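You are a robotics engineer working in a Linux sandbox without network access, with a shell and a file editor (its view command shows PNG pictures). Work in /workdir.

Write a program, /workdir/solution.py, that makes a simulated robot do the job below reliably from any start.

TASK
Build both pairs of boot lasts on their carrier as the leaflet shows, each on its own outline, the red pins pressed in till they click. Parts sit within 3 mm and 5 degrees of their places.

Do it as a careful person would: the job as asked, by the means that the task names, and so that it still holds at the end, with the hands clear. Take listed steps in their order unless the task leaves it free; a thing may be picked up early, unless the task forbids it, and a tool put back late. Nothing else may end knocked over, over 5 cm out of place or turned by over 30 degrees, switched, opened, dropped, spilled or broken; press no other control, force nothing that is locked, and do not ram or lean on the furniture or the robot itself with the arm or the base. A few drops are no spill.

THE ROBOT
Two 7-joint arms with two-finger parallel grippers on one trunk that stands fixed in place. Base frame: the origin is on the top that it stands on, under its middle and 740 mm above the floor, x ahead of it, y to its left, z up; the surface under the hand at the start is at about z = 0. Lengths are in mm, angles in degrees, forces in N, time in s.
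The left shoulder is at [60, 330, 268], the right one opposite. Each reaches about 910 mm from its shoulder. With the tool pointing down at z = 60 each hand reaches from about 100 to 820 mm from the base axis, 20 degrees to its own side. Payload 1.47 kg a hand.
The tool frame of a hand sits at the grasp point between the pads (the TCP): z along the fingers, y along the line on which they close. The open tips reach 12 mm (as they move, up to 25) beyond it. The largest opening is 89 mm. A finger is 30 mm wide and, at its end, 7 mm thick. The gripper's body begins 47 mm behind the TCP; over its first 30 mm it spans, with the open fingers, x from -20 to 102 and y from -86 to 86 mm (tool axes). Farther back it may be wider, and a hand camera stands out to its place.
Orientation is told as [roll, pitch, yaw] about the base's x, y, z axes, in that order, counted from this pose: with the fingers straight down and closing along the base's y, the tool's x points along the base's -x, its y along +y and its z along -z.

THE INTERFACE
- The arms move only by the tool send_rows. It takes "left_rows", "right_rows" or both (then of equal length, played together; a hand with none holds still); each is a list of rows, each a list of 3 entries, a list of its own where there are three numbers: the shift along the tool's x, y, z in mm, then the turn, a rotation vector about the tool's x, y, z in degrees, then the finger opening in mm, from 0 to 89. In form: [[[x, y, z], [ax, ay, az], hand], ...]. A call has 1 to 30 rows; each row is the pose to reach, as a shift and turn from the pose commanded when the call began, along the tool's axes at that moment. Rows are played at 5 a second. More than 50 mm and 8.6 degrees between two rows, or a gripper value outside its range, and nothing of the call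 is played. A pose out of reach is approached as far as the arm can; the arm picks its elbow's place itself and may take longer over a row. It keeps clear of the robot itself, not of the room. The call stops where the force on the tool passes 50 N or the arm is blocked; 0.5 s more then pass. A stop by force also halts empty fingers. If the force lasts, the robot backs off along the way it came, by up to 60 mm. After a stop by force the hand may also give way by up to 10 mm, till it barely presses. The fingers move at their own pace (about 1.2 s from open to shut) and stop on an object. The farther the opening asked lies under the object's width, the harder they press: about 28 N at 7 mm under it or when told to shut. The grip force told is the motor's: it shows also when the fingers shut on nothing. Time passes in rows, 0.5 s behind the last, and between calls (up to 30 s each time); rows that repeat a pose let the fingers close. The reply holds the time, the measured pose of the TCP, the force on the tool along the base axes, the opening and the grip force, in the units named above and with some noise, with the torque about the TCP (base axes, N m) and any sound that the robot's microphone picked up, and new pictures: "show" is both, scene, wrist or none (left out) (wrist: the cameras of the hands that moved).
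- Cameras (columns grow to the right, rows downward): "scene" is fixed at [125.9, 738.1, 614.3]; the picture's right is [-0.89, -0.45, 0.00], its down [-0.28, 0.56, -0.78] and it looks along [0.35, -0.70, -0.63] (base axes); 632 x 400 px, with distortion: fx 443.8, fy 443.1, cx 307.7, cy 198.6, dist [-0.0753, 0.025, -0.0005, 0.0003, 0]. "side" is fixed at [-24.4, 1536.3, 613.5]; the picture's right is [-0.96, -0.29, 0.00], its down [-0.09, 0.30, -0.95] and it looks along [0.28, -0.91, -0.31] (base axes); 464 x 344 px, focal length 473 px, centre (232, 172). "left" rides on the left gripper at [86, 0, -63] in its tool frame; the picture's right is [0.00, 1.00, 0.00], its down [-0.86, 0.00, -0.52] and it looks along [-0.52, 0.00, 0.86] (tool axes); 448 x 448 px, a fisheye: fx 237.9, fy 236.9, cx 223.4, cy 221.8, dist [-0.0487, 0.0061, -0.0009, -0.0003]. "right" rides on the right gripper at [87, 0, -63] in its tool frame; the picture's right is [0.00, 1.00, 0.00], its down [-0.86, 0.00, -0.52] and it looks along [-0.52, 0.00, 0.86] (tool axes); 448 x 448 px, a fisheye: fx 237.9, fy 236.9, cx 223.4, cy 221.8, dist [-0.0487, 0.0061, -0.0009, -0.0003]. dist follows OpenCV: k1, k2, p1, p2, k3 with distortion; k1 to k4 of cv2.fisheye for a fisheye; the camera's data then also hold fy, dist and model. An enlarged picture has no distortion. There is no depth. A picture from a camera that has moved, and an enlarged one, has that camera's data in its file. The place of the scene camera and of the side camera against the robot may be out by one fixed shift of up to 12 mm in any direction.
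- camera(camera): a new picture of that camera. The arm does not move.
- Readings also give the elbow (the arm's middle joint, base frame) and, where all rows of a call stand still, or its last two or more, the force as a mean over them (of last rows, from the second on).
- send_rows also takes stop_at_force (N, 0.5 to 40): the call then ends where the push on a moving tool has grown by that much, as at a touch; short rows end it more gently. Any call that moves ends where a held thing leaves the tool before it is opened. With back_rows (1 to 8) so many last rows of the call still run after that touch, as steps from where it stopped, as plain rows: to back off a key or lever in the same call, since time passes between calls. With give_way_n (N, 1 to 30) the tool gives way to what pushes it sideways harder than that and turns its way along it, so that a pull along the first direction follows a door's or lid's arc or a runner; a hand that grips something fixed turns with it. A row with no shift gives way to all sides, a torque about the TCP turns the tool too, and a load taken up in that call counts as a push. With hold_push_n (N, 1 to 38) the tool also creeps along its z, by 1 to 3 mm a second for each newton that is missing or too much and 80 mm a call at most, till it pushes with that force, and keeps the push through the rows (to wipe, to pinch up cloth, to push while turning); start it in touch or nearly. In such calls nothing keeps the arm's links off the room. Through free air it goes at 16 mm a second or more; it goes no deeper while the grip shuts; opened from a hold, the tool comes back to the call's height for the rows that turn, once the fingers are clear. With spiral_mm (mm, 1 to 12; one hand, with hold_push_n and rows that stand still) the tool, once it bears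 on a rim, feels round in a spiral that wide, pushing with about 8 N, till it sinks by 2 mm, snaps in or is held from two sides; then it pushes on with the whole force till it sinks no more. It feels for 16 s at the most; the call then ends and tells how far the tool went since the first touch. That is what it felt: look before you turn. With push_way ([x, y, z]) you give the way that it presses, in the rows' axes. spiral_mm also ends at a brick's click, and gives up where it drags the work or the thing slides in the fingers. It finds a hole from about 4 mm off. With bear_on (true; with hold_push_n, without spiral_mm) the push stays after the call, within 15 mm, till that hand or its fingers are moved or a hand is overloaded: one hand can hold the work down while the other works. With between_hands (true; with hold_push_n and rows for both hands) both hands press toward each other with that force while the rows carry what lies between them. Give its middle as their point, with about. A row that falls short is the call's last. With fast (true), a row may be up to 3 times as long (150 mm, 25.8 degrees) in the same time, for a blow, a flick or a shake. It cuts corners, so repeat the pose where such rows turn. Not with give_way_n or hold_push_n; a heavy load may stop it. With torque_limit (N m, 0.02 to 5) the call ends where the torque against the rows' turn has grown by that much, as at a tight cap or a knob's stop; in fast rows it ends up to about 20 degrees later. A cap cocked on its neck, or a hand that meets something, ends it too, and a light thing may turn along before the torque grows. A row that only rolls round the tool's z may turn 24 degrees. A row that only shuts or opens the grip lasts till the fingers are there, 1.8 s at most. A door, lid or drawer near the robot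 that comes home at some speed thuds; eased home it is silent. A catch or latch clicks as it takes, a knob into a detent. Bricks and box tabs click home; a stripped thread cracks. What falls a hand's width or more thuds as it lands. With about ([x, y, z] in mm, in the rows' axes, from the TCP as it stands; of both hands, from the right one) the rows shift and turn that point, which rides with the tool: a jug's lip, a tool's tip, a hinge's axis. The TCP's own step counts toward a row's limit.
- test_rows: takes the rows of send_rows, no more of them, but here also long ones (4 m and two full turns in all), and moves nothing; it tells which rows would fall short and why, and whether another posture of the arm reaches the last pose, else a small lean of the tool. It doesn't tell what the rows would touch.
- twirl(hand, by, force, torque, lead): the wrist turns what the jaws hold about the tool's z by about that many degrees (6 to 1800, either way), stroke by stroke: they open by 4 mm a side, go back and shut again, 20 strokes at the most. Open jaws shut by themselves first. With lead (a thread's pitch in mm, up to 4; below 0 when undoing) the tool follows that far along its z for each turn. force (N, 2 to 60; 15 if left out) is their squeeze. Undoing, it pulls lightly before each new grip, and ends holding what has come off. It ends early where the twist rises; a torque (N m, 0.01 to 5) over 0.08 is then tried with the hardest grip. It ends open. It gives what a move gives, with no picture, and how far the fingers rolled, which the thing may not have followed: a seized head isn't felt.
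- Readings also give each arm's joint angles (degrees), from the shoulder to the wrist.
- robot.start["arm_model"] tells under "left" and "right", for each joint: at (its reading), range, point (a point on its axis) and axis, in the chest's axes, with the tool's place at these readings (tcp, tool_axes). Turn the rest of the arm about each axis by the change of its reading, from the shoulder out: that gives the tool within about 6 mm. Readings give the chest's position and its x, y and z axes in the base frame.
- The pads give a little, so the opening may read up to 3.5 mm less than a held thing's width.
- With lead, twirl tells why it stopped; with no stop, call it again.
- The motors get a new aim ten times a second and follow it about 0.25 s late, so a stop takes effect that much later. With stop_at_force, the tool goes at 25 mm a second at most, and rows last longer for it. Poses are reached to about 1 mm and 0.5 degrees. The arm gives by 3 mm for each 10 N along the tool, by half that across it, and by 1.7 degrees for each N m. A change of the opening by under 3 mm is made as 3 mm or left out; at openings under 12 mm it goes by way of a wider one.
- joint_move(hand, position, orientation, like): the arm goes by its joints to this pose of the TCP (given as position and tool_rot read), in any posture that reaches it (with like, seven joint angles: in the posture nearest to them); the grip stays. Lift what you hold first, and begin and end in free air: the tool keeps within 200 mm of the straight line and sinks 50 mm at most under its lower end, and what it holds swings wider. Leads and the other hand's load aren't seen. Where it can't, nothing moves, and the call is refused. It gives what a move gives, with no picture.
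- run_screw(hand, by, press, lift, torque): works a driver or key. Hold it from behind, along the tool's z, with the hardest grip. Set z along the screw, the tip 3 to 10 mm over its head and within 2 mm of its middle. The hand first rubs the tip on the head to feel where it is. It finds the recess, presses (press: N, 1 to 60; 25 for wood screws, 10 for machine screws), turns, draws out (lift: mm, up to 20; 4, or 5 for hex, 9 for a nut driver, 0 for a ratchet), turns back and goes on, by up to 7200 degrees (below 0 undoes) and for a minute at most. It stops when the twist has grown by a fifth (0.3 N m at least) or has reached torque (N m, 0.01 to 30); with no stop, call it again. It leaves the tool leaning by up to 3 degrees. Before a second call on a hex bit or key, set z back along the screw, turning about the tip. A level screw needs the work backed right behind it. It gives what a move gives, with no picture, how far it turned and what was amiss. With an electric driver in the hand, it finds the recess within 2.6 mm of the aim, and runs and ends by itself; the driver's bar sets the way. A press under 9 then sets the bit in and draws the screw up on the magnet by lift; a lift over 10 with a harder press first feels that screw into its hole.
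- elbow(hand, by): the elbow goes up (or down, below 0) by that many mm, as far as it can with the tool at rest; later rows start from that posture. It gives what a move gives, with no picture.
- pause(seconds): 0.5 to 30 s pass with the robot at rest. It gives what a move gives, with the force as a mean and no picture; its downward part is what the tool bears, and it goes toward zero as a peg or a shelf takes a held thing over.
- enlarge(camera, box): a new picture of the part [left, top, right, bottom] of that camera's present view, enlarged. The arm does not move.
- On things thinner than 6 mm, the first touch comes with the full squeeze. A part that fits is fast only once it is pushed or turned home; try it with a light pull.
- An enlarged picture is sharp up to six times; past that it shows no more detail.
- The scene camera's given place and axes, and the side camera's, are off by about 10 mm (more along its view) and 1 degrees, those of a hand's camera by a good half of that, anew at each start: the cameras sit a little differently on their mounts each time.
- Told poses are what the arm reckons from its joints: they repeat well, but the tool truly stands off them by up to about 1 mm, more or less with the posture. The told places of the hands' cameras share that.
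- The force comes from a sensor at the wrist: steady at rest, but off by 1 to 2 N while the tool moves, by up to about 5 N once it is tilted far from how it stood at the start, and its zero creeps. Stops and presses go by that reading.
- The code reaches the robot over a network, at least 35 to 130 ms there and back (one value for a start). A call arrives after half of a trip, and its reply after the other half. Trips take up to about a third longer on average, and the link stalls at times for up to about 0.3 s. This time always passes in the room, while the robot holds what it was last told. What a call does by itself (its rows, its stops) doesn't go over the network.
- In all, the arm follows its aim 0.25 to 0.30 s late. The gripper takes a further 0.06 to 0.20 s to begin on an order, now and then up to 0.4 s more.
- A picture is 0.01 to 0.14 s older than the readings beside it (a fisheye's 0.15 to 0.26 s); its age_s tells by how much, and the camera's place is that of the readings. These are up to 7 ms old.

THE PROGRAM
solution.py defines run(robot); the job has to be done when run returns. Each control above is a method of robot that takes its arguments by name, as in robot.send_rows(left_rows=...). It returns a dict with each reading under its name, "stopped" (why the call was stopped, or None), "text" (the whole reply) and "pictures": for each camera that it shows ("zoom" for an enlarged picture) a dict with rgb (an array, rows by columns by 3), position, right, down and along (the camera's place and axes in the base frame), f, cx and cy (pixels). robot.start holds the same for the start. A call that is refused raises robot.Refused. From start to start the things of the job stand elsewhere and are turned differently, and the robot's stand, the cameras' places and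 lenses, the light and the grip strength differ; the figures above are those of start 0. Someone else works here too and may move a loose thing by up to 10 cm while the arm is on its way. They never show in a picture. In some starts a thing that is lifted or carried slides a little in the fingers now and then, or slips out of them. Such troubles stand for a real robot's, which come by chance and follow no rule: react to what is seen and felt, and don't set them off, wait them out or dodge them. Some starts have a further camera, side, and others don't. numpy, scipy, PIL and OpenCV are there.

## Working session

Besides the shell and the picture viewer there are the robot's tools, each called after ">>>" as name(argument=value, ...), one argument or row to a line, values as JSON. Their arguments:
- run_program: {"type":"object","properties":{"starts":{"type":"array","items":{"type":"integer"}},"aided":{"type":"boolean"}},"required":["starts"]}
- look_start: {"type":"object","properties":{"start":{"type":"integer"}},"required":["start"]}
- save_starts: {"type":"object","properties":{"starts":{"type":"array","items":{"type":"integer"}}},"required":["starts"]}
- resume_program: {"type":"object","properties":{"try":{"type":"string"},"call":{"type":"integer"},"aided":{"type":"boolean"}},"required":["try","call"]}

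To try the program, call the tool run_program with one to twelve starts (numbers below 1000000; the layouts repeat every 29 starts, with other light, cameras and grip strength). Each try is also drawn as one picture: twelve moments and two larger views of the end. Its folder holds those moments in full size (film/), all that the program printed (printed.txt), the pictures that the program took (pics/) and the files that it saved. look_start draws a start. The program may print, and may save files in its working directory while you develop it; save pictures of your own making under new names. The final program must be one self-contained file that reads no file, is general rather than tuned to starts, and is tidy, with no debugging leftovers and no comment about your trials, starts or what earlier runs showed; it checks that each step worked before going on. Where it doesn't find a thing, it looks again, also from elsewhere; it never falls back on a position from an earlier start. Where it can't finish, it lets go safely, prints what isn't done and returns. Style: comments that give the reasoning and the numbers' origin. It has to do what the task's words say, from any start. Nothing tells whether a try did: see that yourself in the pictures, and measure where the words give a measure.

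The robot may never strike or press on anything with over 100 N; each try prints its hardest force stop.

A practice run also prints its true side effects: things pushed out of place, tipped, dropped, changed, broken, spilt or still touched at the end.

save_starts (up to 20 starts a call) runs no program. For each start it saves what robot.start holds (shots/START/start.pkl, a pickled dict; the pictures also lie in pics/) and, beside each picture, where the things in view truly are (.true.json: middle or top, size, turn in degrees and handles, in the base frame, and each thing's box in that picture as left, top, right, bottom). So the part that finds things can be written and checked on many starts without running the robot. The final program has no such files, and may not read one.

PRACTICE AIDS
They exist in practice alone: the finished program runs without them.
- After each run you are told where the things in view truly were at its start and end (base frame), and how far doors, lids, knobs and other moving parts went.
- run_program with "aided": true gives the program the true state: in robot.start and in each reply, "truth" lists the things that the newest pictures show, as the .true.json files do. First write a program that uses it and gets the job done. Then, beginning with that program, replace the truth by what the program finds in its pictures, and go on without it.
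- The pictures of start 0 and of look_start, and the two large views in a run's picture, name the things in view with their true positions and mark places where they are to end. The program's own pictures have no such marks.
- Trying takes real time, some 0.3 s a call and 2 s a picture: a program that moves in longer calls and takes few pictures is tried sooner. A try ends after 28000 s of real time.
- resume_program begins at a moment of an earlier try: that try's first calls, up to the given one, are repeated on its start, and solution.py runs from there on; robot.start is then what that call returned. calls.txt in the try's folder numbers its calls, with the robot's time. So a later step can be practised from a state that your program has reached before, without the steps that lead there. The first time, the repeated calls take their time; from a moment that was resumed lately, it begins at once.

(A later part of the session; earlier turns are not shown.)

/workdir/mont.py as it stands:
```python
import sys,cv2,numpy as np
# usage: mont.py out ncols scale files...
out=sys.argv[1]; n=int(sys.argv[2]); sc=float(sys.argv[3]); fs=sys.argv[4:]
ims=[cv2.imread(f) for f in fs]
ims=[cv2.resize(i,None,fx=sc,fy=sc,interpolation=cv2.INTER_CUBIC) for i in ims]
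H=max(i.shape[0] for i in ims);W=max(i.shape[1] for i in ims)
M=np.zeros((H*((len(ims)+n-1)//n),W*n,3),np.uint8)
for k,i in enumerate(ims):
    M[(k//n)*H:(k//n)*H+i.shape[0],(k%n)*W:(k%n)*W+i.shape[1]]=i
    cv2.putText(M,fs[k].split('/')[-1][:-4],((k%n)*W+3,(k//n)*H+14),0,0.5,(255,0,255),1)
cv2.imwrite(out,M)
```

```bash
cd /workdir && cut -c1-135 runs/024_start6/printed.txt | head -20; python3 mont.py /tmp/m.png 2 1.2 $(ls runs/023_start1/film/* | tail -3 | head -2); ls runs/023_start1/film/
```

```text
left [-74.1, -6.0, 35.7, 116.9, 3.9, 68.1, 49.9] right [377.7, -76.3, 149.5] [-0.2, -0.4, 180.0] [26.8, -5.8, 11.5, 137.1, 2.1, 48.9, 3
   (0, 0, -77) right hand would fall short: row 2, 3 (row 2: the arm would meet the other arm; short by 28.0 mm and 0.0 degrees; no cle
   (0, 0, 103) every row is in reach
   (0, 20, 103) right hand would fall short: row 2, 3 (row 2: the arm would meet the other arm; short by 141.0 mm and 0.0 degrees; no c
   (0, -20, 103) every row is in reach
   (0, 20, -77) every row is in reach
   (0, -20, -77) right hand would fall short: row 2, 3 (row 2: the arm would meet the other arm; short by 141.0 mm and 0.0 degrees; no 
   (0, 40, -77) right hand would fall short: row 3 (row 3: the arm would meet the robot's body; short by 72.0 mm and 0.0 degrees; anoth
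   (0, -40, -77) right hand would fall short: row 1, 2, 3 (row 1: the arm would meet the other arm; short by 26.0 mm and 11.0 degrees; 
left [-86.6, -0.7, 13.6, 112.4, 0.2, 68.5, 17.1] right [377.7, -76.5, 149.5] [-0.2, -0.5, -180.0] [26.8, -5.8, 11.5, 137.1, 2.1, 48.9, 
   (0, 0, -77) right hand would fall short: row 2, 3 (row 2: the arm would meet the other arm; short by 29.0 mm and 0.0 degrees; no cle
   (0, 0, 103) every row is in reach
   (0, 20, 103) right hand would fall short: row 2, 3 (row 2: the arm would meet the other arm; short by 111.0 mm and 0.0 degrees; no c
   (0, -20, 103) every row is in reach
   (0, 20, -77) every row is in reach
   (0, -20, -77) right hand would fall short: row 2, 3 (row 2: the arm would meet the other arm; short by 111.0 mm and 0.0 degrees; no 
   (0, 40, -77) right hand would fall short: row 3 (row 3: the arm would meet the robot's body; short by 73.0 mm and 0.0 degrees; anoth
   (0, -40, -77) right hand would fall short: row 1, 2, 3 (row 1: the arm would meet the other arm; short by 18.0 mm and 8.0 degrees; n
left [-84.2, -7.4, 72.4, 113.8, 7.6, 68.5, 75.3] right [377.7, -76.8, 149.5] [-0.2, -0.4, 180.0] [26.8, -5.9, 11.5, 137.1, 2.1, 48.9, 3
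   (0, 0, -77) right hand would fall short: row 2, 3 (row 2: the arm would meet the other arm; short by 29.0 mm and 0.0 degrees; no cle
00_378s.png
01_378s.png
02_378s.png
03_378s.png
04_378s.png
05_378s.png
06_397s.png
07_397s.png
08_397s.png
09_397s.png
10_397s.png
11_397s.png
```

View /tmp/m.png

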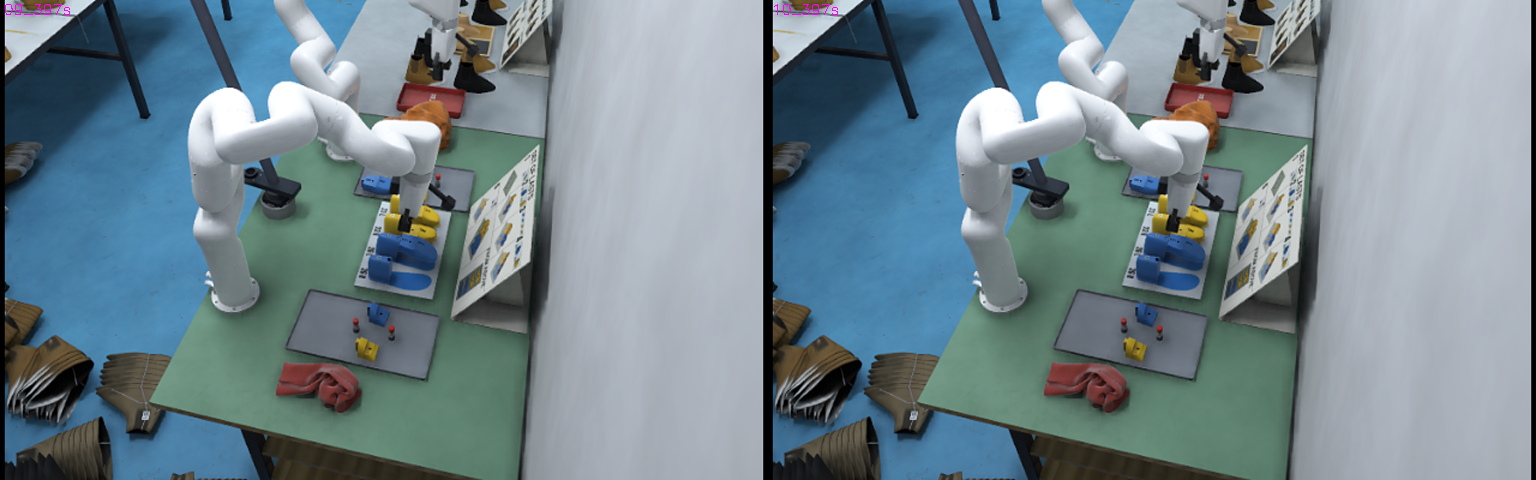

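```bash
cd /workdir && ./mk.sh; cat mk.sh sm.sh; wc -l src/*.py dev/debug.py; cat src/a_shapes.py
```

```text
#!/bin/sh
cd /workdir; cat src/*.py dev/debug.py > solution.py; python3 -c "import ast;ast.parse(open('solution.py').read())"
#!/bin/sh
# short summary of runs
for d in "$@"; do echo "== $d"; grep "SETBACK\| lay \|Traceback\|Error\|passed its limit\|blocked\|nudge\|=====.* [2-9]$\|=====.* 1[0-9]$" $d/log.txt | cut -c1-150; echo "snaps $(grep -c 'heard: .*snap' $d/log.txt) in $(grep -c ' in \[' $d/log.txt) sunk $(grep -c ' sunk ' $d/log.txt)"; done
  432 src/a_shapes.py
  300 src/b_vision.py
  183 src/c_arm.py
  167 src/d_plan.py
  629 src/e_job.py
   57 dev/debug.py
 1768 total
"""Builds two pairs of boot lasts on their carrier, in the leaflet's order.

Heel pieces go onto the pegs, foreparts and instep blocks slide down the heels'
dovetail slots, and the pins are pressed in till they click. The joints have only
0.4 mm of play and 1 to 2 mm of lead-in, so everything is measured by fitting 3D
edge models to enlarged pictures of the hand cameras. The held part and its seat
are seen by the same camera just before they meet, so that the errors of arm and
camera cancel. Lengths are in mm, angles in degrees, forces in N.
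"""
from collections import Counter, namedtuple
from itertools import product

import cv2
import numpy as np
from numpy.linalg import inv, norm
from scipy.ndimage import distance_transform_edt
from scipy.optimize import least_squares
from scipy.spatial import ConvexHull
from scipy.spatial.transform import Rotation


# ---------------------------------------------------------------- poses (4 x 4)

def pose(shift=(0, 0, 0), turn=(0, 0, 0)):
    frame = np.eye(4)
    frame[:3, :3] = cv2.Rodrigues(np.radians(np.array(turn, float)))[0]
    frame[:3, 3] = shift
    return frame


def moved(frame, points):
    return np.asarray(points, float) @ frame[:3, :3].T + frame[:3, 3]


def turn_of(frame):
    return Rotation.from_matrix(frame[:3, :3]).as_rotvec(degrees=True)


def heading(frame):
    """Bearing of the frame's x axis, read from its y axis so that a pitch does not upset it."""
    return np.degrees(np.arctan2(-frame[0, 1], frame[1, 1]))


def tilt(frame):
    return np.degrees(np.arccos(np.clip(frame[2, 2], -1, 1)))


def lean(tool):
    """How far the tool is from pointing straight down."""
    return 180 - tilt(tool)


def close(a, b, shift, turn):
    off = inv(a) @ b
    return norm(off[:3, 3]) < shift and norm(turn_of(off)) < turn


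def wrapped(angle):
    return (angle + 180) % 360 - 180


def unit(vectors):
    return vectors / (norm(vectors, axis=-1, keepdims=True) + 1e-12)


def at_height(frame, z):
    return pose((0, 0, z - frame[2, 3])) @ frame


def raised(frame, by):
    return pose((0, 0, by)) @ frame


def turned_about(point, turn):
    return pose(point, turn) @ pose(-np.asarray(point, float))


# ---------------------------------------------------------------- shapes
# All sizes were measured in calibrated close-ups. A last's frame has its origin on the
# sole at the heel piece's flat front, x toward the toe and z up. Its three pieces share
# that frame, so a piece is home when its pose equals that of its seat.

# Cross-sections of a right foot: x, half width, sole, top, sideways offset.
SECTIONS = {
    "yellow": np.array([
        [-54, -51.8, -48.1, -42.1, -32.4, -16.2, 0.2, 4.4, 10.4, 16.7, 24.4, 32.4, 42.9, 50.6,
         58.4, 68.6, 77.9, 85.1, 90.8, 94.4],
        [3.89, 8.25, 12.37, 15.23, 17.45, 18.99, 20.18, 20.68, 21.54, 22.41, 23.45, 24.54, 25.52,
         25.77, 25.86, 24.57, 21.18, 17.36, 10.71, 2.05],
        [0] * 13 + [0.3, 0.4, 1, 1.9, 2.9, 4.1, 4.9],
        [50.4, 63.4, 70.9, 72.7, 73.8, 73.7, 73.5, 72.5, 67.9, 62.7, 55.5, 47.8, 39.2, 35.1, 31.8,
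         28.6, 25.8, 23.1, 19.4, 11.7],
        [0] * 13 + [0.7, 1.9, 4, 6.4, 8.3, 10.2, 11.2]]),
    "blue": np.array([
        [-60, -57.6, -53.4, -46.8, -36, -18, 0.2, 4.4, 10.4, 16.7, 24.4, 32.4, 42.9, 52.7, 62.6,
         75.6, 87.4, 96.6, 103.8, 108.4],
        [4.26, 9.37, 13.99, 16.87, 18.59, 20.16, 21.73, 22.23, 23.12, 24.1, 25.18, 26.39, 27.43,
         27.6, 27.73, 27.62, 24.7, 20.4, 13.54, 3.01],
        [0] * 13 + [0.2, 0.4, 0.8, 1.8, 3, 4.2, 5],
        [51.3, 64.6, 71, 72.7, 73.5, 73.7, 73.2, 72.6, 68.2, 62.9, 55.4, 47.4, 39.4, 36.1, 33.6,
         30.7, 27.4, 24.2, 20.3, 11.8],
        [0] * 13 + [0.6, 1.7, 3.8, 6.2, 8.1, 9.9, 11.2]])}
# Printed outline of a right foot: x, left edge, right edge.
OUTLINES = {
    "yellow": np.array([
        [-54.2, -51.4, -47, -41.1, -33.8, -21, 2.9, 25, 40.1, 52.7, 64.3, 77.7, 85.2, 89.8, 93.9],
        [5.5, 11, 15.1, 17.6, 19.3, 20.6, 22.4, 25.5, 27.4, 28.8, 30.8, 29.8, 27.5, 24, 16.6],
        [-5.5, -11, -15.1, -17.6, -19.3, -20.6, -22.4, -25.5, -27.4, -27.1, -24.8, -17.3, -10.9,
         -4.8, 5.5]]),
    "blue": np.array([
        [-60.2, -57.2, -52.6, -45.9, -39.7, -24.7, 1.8, 33.7, 44.7, 61.5, 79.2, 92, 99.5, 104.4,
         107.8],
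        [5.9, 12, 16.4, 19.2, 20.1, 21.5, 23.8, 28.6, 29.6, 31.5, 34.1, 32.3, 29.2, 24.4, 17.2],
        [-5.9, -12, -16.4, -19.2, -20.1, -21.5, -23.8, -28.6, -29.5, -28.3, -25, -17.8, -11.3,
         -4.1, 4.8]])}
SLOT_BACK, SLOT_WIDE, SLOT_MOUTH = -8.46, 6.48, 4.24        # x, half widths
TENON_BACK, TENON_WIDE, TENON_NECK, TENON_TOP = -7.97, 6.03, 3.73, 69.8
JOINT_GAP = 0.4                                             # x of the faces that meet the heel
DECK_Z, DECK_END = 30.0, 42.95                              # flat on which the instep block rests
LEDGE_Z, LEDGE_START, INSTEP_END = 47.8, 16.57, 42.69       # flat on which the pin's head rests
HOLE_X, HOLE_RADIUS = 26.0, 3.4
PEG_X, PEG_TOP, RING_Z = -30.0, 16.0, 74.36                 # the heel's ring is over its socket
PIN_SHAFT, PIN_LENGTH = 32.0, 47.0
TRAY_Z, CARRIER_Z = 5.0, 12.0                               # their floors, over the table


def segment(a, b, pieces):
    return np.linspace(np.array(a, float), np.array(b, float), pieces + 1)


def circle(x, z, radius, pieces=20):
    """A polygon whose sides touch the circle at their middles."""
    angle = np.linspace(0, 2 * np.pi, pieces + 1)
    radius = radius / np.cos(np.pi / pieces)
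    return np.c_[x + radius * np.cos(angle), radius * np.sin(angle), np.full_like(angle, z)]


def evenly(curve, pieces):
    run = np.r_[0, np.cumsum(norm(np.diff(curve, axis=0), axis=1))]
    marks = np.linspace(0, run[-1], pieces + 1)
    return np.column_stack([np.interp(marks, run, column) for column in curve.T])


class Shape:
    """Sharp edges, a smooth skin (a grid of points) and a test for being inside."""

    def set_edges(self, curves):
        self.edge_points = np.vstack([(c[1:] + c[:-1]) / 2 for c in curves])
        self.edge_ways = unit(np.vstack([np.diff(c, axis=0) for c in curves]))

    def set_skin(self, grid):
        self.skin = grid.reshape(-1, 3)
        self.normals = unit(np.cross(np.gradient(grid, axis=1),
                                     np.gradient(grid, axis=0))).reshape(-1, 3)
        index = np.arange(len(self.skin)).reshape(grid.shape[:2])
        self.links = np.array([np.r_[index[:-1].ravel(), index[:, :-1].ravel()],
                               np.r_[index[1:].ravel(), index[:, 1:].ravel()]])
        sparse = grid[::2, ::2].reshape(-1, 3)
        self.set_cloud(np.vstack([sparse[self.uncut(sparse, 0)], self.edge_points]))

    def set_cloud(self, points):
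        self.cloud = points
        self.corners = self.painted = points[ConvexHull(points).vertices]
        self.centre = (points.min(0) + points.max(0)) / 2
        self.radius = norm(points - self.centre, axis=1).max()

    def uncut(self, points, inset):
        return np.ones(points.shape[:-1], bool)

    def seen(self, points, eye):
        steps = np.r_[np.arange(0.5, 10, 0.7), np.arange(10, 80, 3.0)]
        rays = points[:, None] + unit(eye - points)[:, None] * steps[:, None]
        return ~self.solid(rays, 0.15).any(1)

    def contour(self, eye):
        """Points and directions of the sharp edges and the silhouette in view of the eye."""
        facing = ((eye - self.skin) * self.normals).sum(1)
        a, b = self.links[:, facing[self.links[0]] * facing[self.links[1]] < 0]
        share = (facing[a] / (facing[a] - facing[b]))[:, None]
        rim = self.skin[a] + (self.skin[b] - self.skin[a]) * share
        normals = self.normals[a] + (self.normals[b] - self.normals[a]) * share
        smooth = self.uncut(rim, 0.3) & self.seen(rim + 0.3 * normals, eye)
        sharp = self.seen(self.edge_points, eye)
        return (np.vstack([self.edge_points[sharp], rim[smooth]]),
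                np.vstack([self.edge_ways[sharp], unit(np.cross(normals, eye - rim))[smooth]]))


class Piece(Shape):
    """A heel piece, forepart or instep block: a stretch of the last, cut by planes."""

    def __init__(self, kind, colour, foot=""):
        self.kind, self.colour = kind, colour
        self.name = " ".join(filter(None, (colour, foot, kind)))
        self.table = SECTIONS[colour] * np.c_[[1, 1, 1, 1, -1 if foot == "left" else 1]]
        if kind == "heel piece":
            self.span, rows, curves = (self.table[0, 0], 0), 40, self.heel_edges()
        elif kind == "forepart":
            self.span, rows, curves = (JOINT_GAP, self.table[0, -1]), 60, self.forepart_edges()
        else:
            self.span, rows, curves = (JOINT_GAP, INSTEP_END), 25, self.instep_edges()
        self.set_edges(curves)
        x = np.linspace(self.span[0] + 0.01, self.span[1] - 0.01, rows)[:, None]
        angle = np.linspace(-np.pi / 2, 1.5 * np.pi, 81)
        level = np.sin(angle) / np.cbrt(abs(np.sin(angle)) ** 3 + abs(np.cos(angle)) ** 3)
        half, sole, top, offset = self.section(x)
        y = offset + np.sign(np.cos(angle)) * half * self.profile(level, top)
        self.set_skin(np.dstack(np.broadcast_arrays(x, y, sole + (top - sole) * (1 + level) / 2)))

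    def section(self, x):
        return [np.interp(x, self.table[0], row) for row in self.table[1:]]

    @staticmethod
    def profile(level, top):
        """Relative width from sole (-1) to top (1): a superellipse that narrows upward."""
        level = np.clip(level, -1, 1)
        power = np.where(level > 0, 4.44, 6.53)
        taper = (top - 19.6) / 313 * np.maximum(level + 0.60, 0) ** 1.37
        return (1 - abs(level) ** power) ** (1 / power) * (1 - taper)

    def half_width(self, x, z):
        half, sole, top, _ = self.section(x)
        return half * self.profile(2 * (z - sole) / (top - sole) - 1, top)

    def flank(self, x, z):
        return np.stack(np.broadcast_arrays(x, self.half_width(x, z), z), -1)

    def roof(self, x, y):
        half, sole, top, _ = self.section(x)
        level = np.cos(np.linspace(0, 1.2, 200))
        return sole + (top - sole) * (1 + np.interp(y, half * self.profile(level, top), level)) / 2

    def upright_cut(self, x, low, high, pieces):
        z = low + (high - low) * (1 - np.cos(np.linspace(0, np.pi, 200))) / 2
        return evenly(self.flank(x, z), pieces)

    def level_cut(self, start, end, z, pieces):
        x = start + (end - start) * np.sin(np.linspace(0, np.pi / 2, 200))
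        return evenly(self.flank(x, z), pieces)

    @staticmethod
    def mirrored(curves):
        return curves + [curve * (1, -1, 1) for curve in curves]

    def tenon_edges(self, low, high):
        neck, back = (JOINT_GAP, TENON_NECK), (TENON_BACK, TENON_WIDE)
        return [segment((*neck, high), (*back, high), 5),
                segment((TENON_BACK, 0, high), (*back, high), 4),
                segment((*back, low + 4), (*back, high), 12),       # the lowest 4 mm taper
                segment((*neck, low + 4), (*neck, high), 12),
                segment((*neck, DECK_Z), self.flank(JOINT_GAP, DECK_Z), 8)]

    def heel_edges(self):
        mouth = (0, SLOT_MOUTH, self.roof(0, SLOT_MOUTH))
        back = (SLOT_BACK, SLOT_WIDE, self.roof(SLOT_BACK, SLOT_WIDE))
        return [circle(PEG_X, RING_Z, 5.95), circle(PEG_X, RING_Z, 3.9)] + self.mirrored([
            self.upright_cut(0, 0.01, mouth[2], 42),
            segment((0, SLOT_MOUTH, 0), self.flank(0, 0.01), 3),
            segment((SLOT_BACK, 0, 0), (SLOT_BACK, SLOT_MOUTH, 0), 3),
            segment((0, SLOT_MOUTH, 0), mouth, 25),
            segment(mouth, back, 5),
            segment(back, (SLOT_BACK, 0, self.roof(SLOT_BACK, 0)), 4)])

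    def forepart_edges(self):
        return [circle(HOLE_X, DECK_Z, HOLE_RADIUS)] + self.mirrored([
            self.upright_cut(JOINT_GAP, 0, DECK_Z, 20),
            self.level_cut(JOINT_GAP, DECK_END, DECK_Z, 20),
            self.upright_cut(DECK_END, DECK_Z, self.roof(DECK_END, 0), 14),
            *self.tenon_edges(0, DECK_Z)])

    def instep_edges(self):
        ledge_end = np.interp(-LEDGE_Z, -self.table[3, 7:], self.table[0, 7:])
        return [circle(HOLE_X, LEDGE_Z, HOLE_RADIUS),
                circle(HOLE_X, DECK_Z, HOLE_RADIUS)] + self.mirrored([
            self.upright_cut(JOINT_GAP, DECK_Z, self.roof(JOINT_GAP, 0), 25),
            self.level_cut(JOINT_GAP, INSTEP_END, DECK_Z, 20),
            self.upright_cut(INSTEP_END, DECK_Z, self.roof(INSTEP_END, 0), 14),
            self.upright_cut(LEDGE_START, LEDGE_Z, self.roof(LEDGE_START, 0), 14),
            self.level_cut(LEDGE_START, ledge_end, LEDGE_Z, 16),
            segment((INSTEP_END, 0, DECK_Z), self.flank(INSTEP_END, DECK_Z), 10),
            segment((LEDGE_START, 0, LEDGE_Z), self.flank(LEDGE_START, LEDGE_Z), 8),
            *self.tenon_edges(DECK_Z, TENON_TOP)])

    def uncut(self, points, inset):
        x, y, z = np.moveaxis(points, -1, 0)
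        within = (x > self.span[0] + inset) & (x < self.span[1] - inset)
        if self.kind == "heel piece":
            slot = SLOT_MOUTH + (SLOT_WIDE - SLOT_MOUTH) * x / SLOT_BACK
            return within & ((x < SLOT_BACK - inset) | (abs(y) > slot + inset))
        if self.kind == "forepart":
            return within & ((x > DECK_END + inset) | (z < DECK_Z - inset))
        return within & (z > DECK_Z + inset) & ((x < LEDGE_START - inset) | (z < LEDGE_Z - inset))

    def solid(self, points, inset):
        x, y, z = np.moveaxis(points, -1, 0)
        half, sole, top, offset = self.section(x)
        level = (2 * z - sole - top) / (top - sole - 4 * inset)
        inside = (self.uncut(points, inset) & (abs(level) < 1)
                  & (abs(y - offset) < half * self.profile(level, top) - 2 * inset))
        if self.kind != "heel piece":
            low, high = (1, DECK_Z) if self.kind == "forepart" else (DECK_Z + 1, TENON_TOP)
            tenon = np.interp(x, (TENON_BACK, JOINT_GAP), (TENON_WIDE, TENON_NECK))
            inside |= ((x > TENON_BACK + inset) & (x < 1) & (abs(y) < tenon - inset)
                       & (z > low) & (z < high - inset))
        return inside


class Pin(Shape):
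    """A 6 mm steel shaft under a 14 mm red head; the origin is at the tip, z toward the head."""
    kind, colour, name = "pin", "red", "red pin"

    def __init__(self):
        self.set_edges([circle(0, PIN_SHAFT, 7, 36), circle(0, 2, 3, 12), circle(0, 0, 1.8, 8)])
        bend = np.linspace(0.2, np.pi / 2, 5)                # the head's top is rounded by 1.2 mm
        self.z = np.r_[np.linspace(2, 31.9, 15), np.linspace(32, 45.8, 12),
                       45.8 + 1.2 * np.sin(bend), 47.01]
        self.r = np.r_[[3] * 15, [7] * 12, 5.8 + 1.2 * np.cos(bend), 5]
        angle = -np.linspace(0, 2 * np.pi, 37)[::-1]
        self.set_skin(np.dstack(np.broadcast_arrays(
            np.outer(self.r, np.cos(angle)), np.outer(self.r, np.sin(angle)), self.z[:, None])))
        self.painted = self.cloud[self.cloud[:, 2] >= PIN_SHAFT]
        self.centre[:2] = 0

    def solid(self, points, inset):
        x, y, z = np.moveaxis(points, -1, 0)
        return ((z > 1) & (z < PIN_LENGTH - inset)
                & (np.hypot(x, y) < np.interp(z, self.z, self.r) - inset))


class Holder(Shape):
    """The bush on a tray in which a pin stands."""
    kind, colour = "holder", None

    def __init__(self):
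        self.set_cloud(np.vstack([circle(0, z, 8, 12) for z in range(0, 21, 4)]))

    def solid(self, points, inset):
        return (norm(points[..., :2], axis=-1) < 8 - inset) & (abs(points[..., 2] - 10) < 10 - inset)


class Carrier(Shape):
    """The 330 x 210 plate; the origin is in the middle of its top, y toward the toes."""
    kind, colour, name = "carrier", None, "carrier"
    FEET = (("yellow", "left"), ("yellow", "right"), ("blue", "left"), ("blue", "right"))

    def __init__(self):
        self.seats = [pose((x, -16, 0), (0, 0, 90)) for x in (-120, -40, 40, 120)]
        self.outlines = []
        for seat, (colour, foot) in zip(self.seats, self.FEET):
            x, one, other = OUTLINES[colour]
            ring = np.c_[np.r_[x, x[::-1], x[0]], np.r_[one, other[::-1], one[0]], np.zeros(31)]
            self.outlines.append((colour, moved(seat, ring * (1, -1 if foot == "left" else 1, 1))))
        self.border = np.array([(-1, -1, 0), (1, -1, 0), (1, 1, 0), (-1, 1, 0), (-1, -1, 0)]
                               ) * (164.4, 104.4, 0)
        self.set_edges([segment(a, b, int(norm(b - a) / 8) + 1)
                        for ring in [self.border] + [ring for _, ring in self.outlines]
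                        for a, b in zip(ring, ring[1:])])
        peg = np.mgrid[-10:11:5, -4:5:4, 0:17:4].reshape(3, -1).T + (PEG_X, 0, 0)
        plate = np.mgrid[-165:166:5, -105:106:5, -6:1:6].reshape(3, -1).T
        self.set_cloud(np.vstack([plate] + [moved(seat, peg) for seat in self.seats]))
        self.centre = np.zeros(3)

    def solid(self, points, inset):
        x, y, z = np.moveaxis(points, -1, 0)
        pegs = (abs(x % 80 - 40) < 4) & (abs(y + 46) < 10) & (z < PEG_TOP)
        return (abs(x) < 164) & (abs(y) < 104) & (pegs | (z < -2))

    def contour(self, eye):
        seen = self.seen(self.edge_points, eye)
        return self.edge_points[seen], self.edge_ways[seen]


class Thing:
    """A shape at a pose in the base frame."""

    def __init__(self, shape, frame):
        self.shape, self.frame = shape, frame

    @property
    def centre(self):
        return moved(self.frame, self.shape.centre)

    @property
    def cloud(self):
        return moved(self.frame, self.shape.cloud)

    def hides(self, points, eye, margin):
        """Which of the points lie behind this thing, grown by the margin."""
        hidden = np.zeros(len(points), bool)
        ways = unit(eye - points)
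        along = np.maximum(((self.centre - points) * ways).sum(1), 0)
        reach = min(self.shape.radius, 60)
        near = norm(points + ways * along[:, None] - self.centre, axis=1) < self.shape.radius + 5
        if near.any():
            first = 0 if self.shape.kind == "carrier" else np.maximum(along[near, None] - reach, 0)
            steps = first + np.arange(0, 2 * reach, 3.0)[None]
            rays = points[near, None] + ways[near, None] * steps[..., None]
            hidden[near] = self.shape.solid(moved(inv(self.frame), rays), -margin).any(1)
        return hidden


def fingertip(opening):
    """How far the tips reach beyond the TCP: they swing on links 55 mm long."""
    return 25.5 - 55 + np.sqrt(55 ** 2 - (opening / 2 - 8.9) ** 2)


def hand_boxes(opening):
    """The hand as boxes (low corner, high corner) in the tool frame."""
    y, tip = opening / 2, fingertip(opening)
    finger = np.array([[(-15, y, tip - 38), (15, y + 7, tip)],                  # pad
                       [(-8, y + 7, tip - 45), (8, y + 14, tip - 8)],           # its backing
                       [(-14, y + 3, tip - 60), (14, y + 19, tip - 38)],        # knuckle
                       [(-7, y + 19, tip - 75), (7, y + 36, tip - 52)],         # outer link
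                       [(-7, y + 36, tip - 95), (7, y + 54, tip - 64)]])
    rest = np.array([[(-22, -56, -77), (22, 56, -47)],                          # palm
                     [(-40, -60, -250), (40, 60, -77)],                         # body
                     [(-58, -16, -125), (-30, 16, -76)],                        # box on its back
                     [(72, -16, -103), (116, 16, -62)]])                        # camera
    return np.concatenate([finger, np.sort(finger * (1, -1, 1), axis=1), rest])


def hand_corners(opening):
    boxes = hand_boxes(opening)
    return np.stack([boxes[:, pick, (0, 1, 2)] for pick in np.ndindex(2, 2, 2)], 1).reshape(-1, 3)


def hand_meets(tool, opening, points, margin):
    local = moved(inv(tool), points)
    local = local[(abs(local[:, 1]) < 100) & (abs(local[:, 0] - 30) < 92) & (local[:, 2] < 30)]
    return any(((local > low - margin) & (local < high + margin)).all(1).any()
               for low, high in hand_boxes(opening))
```

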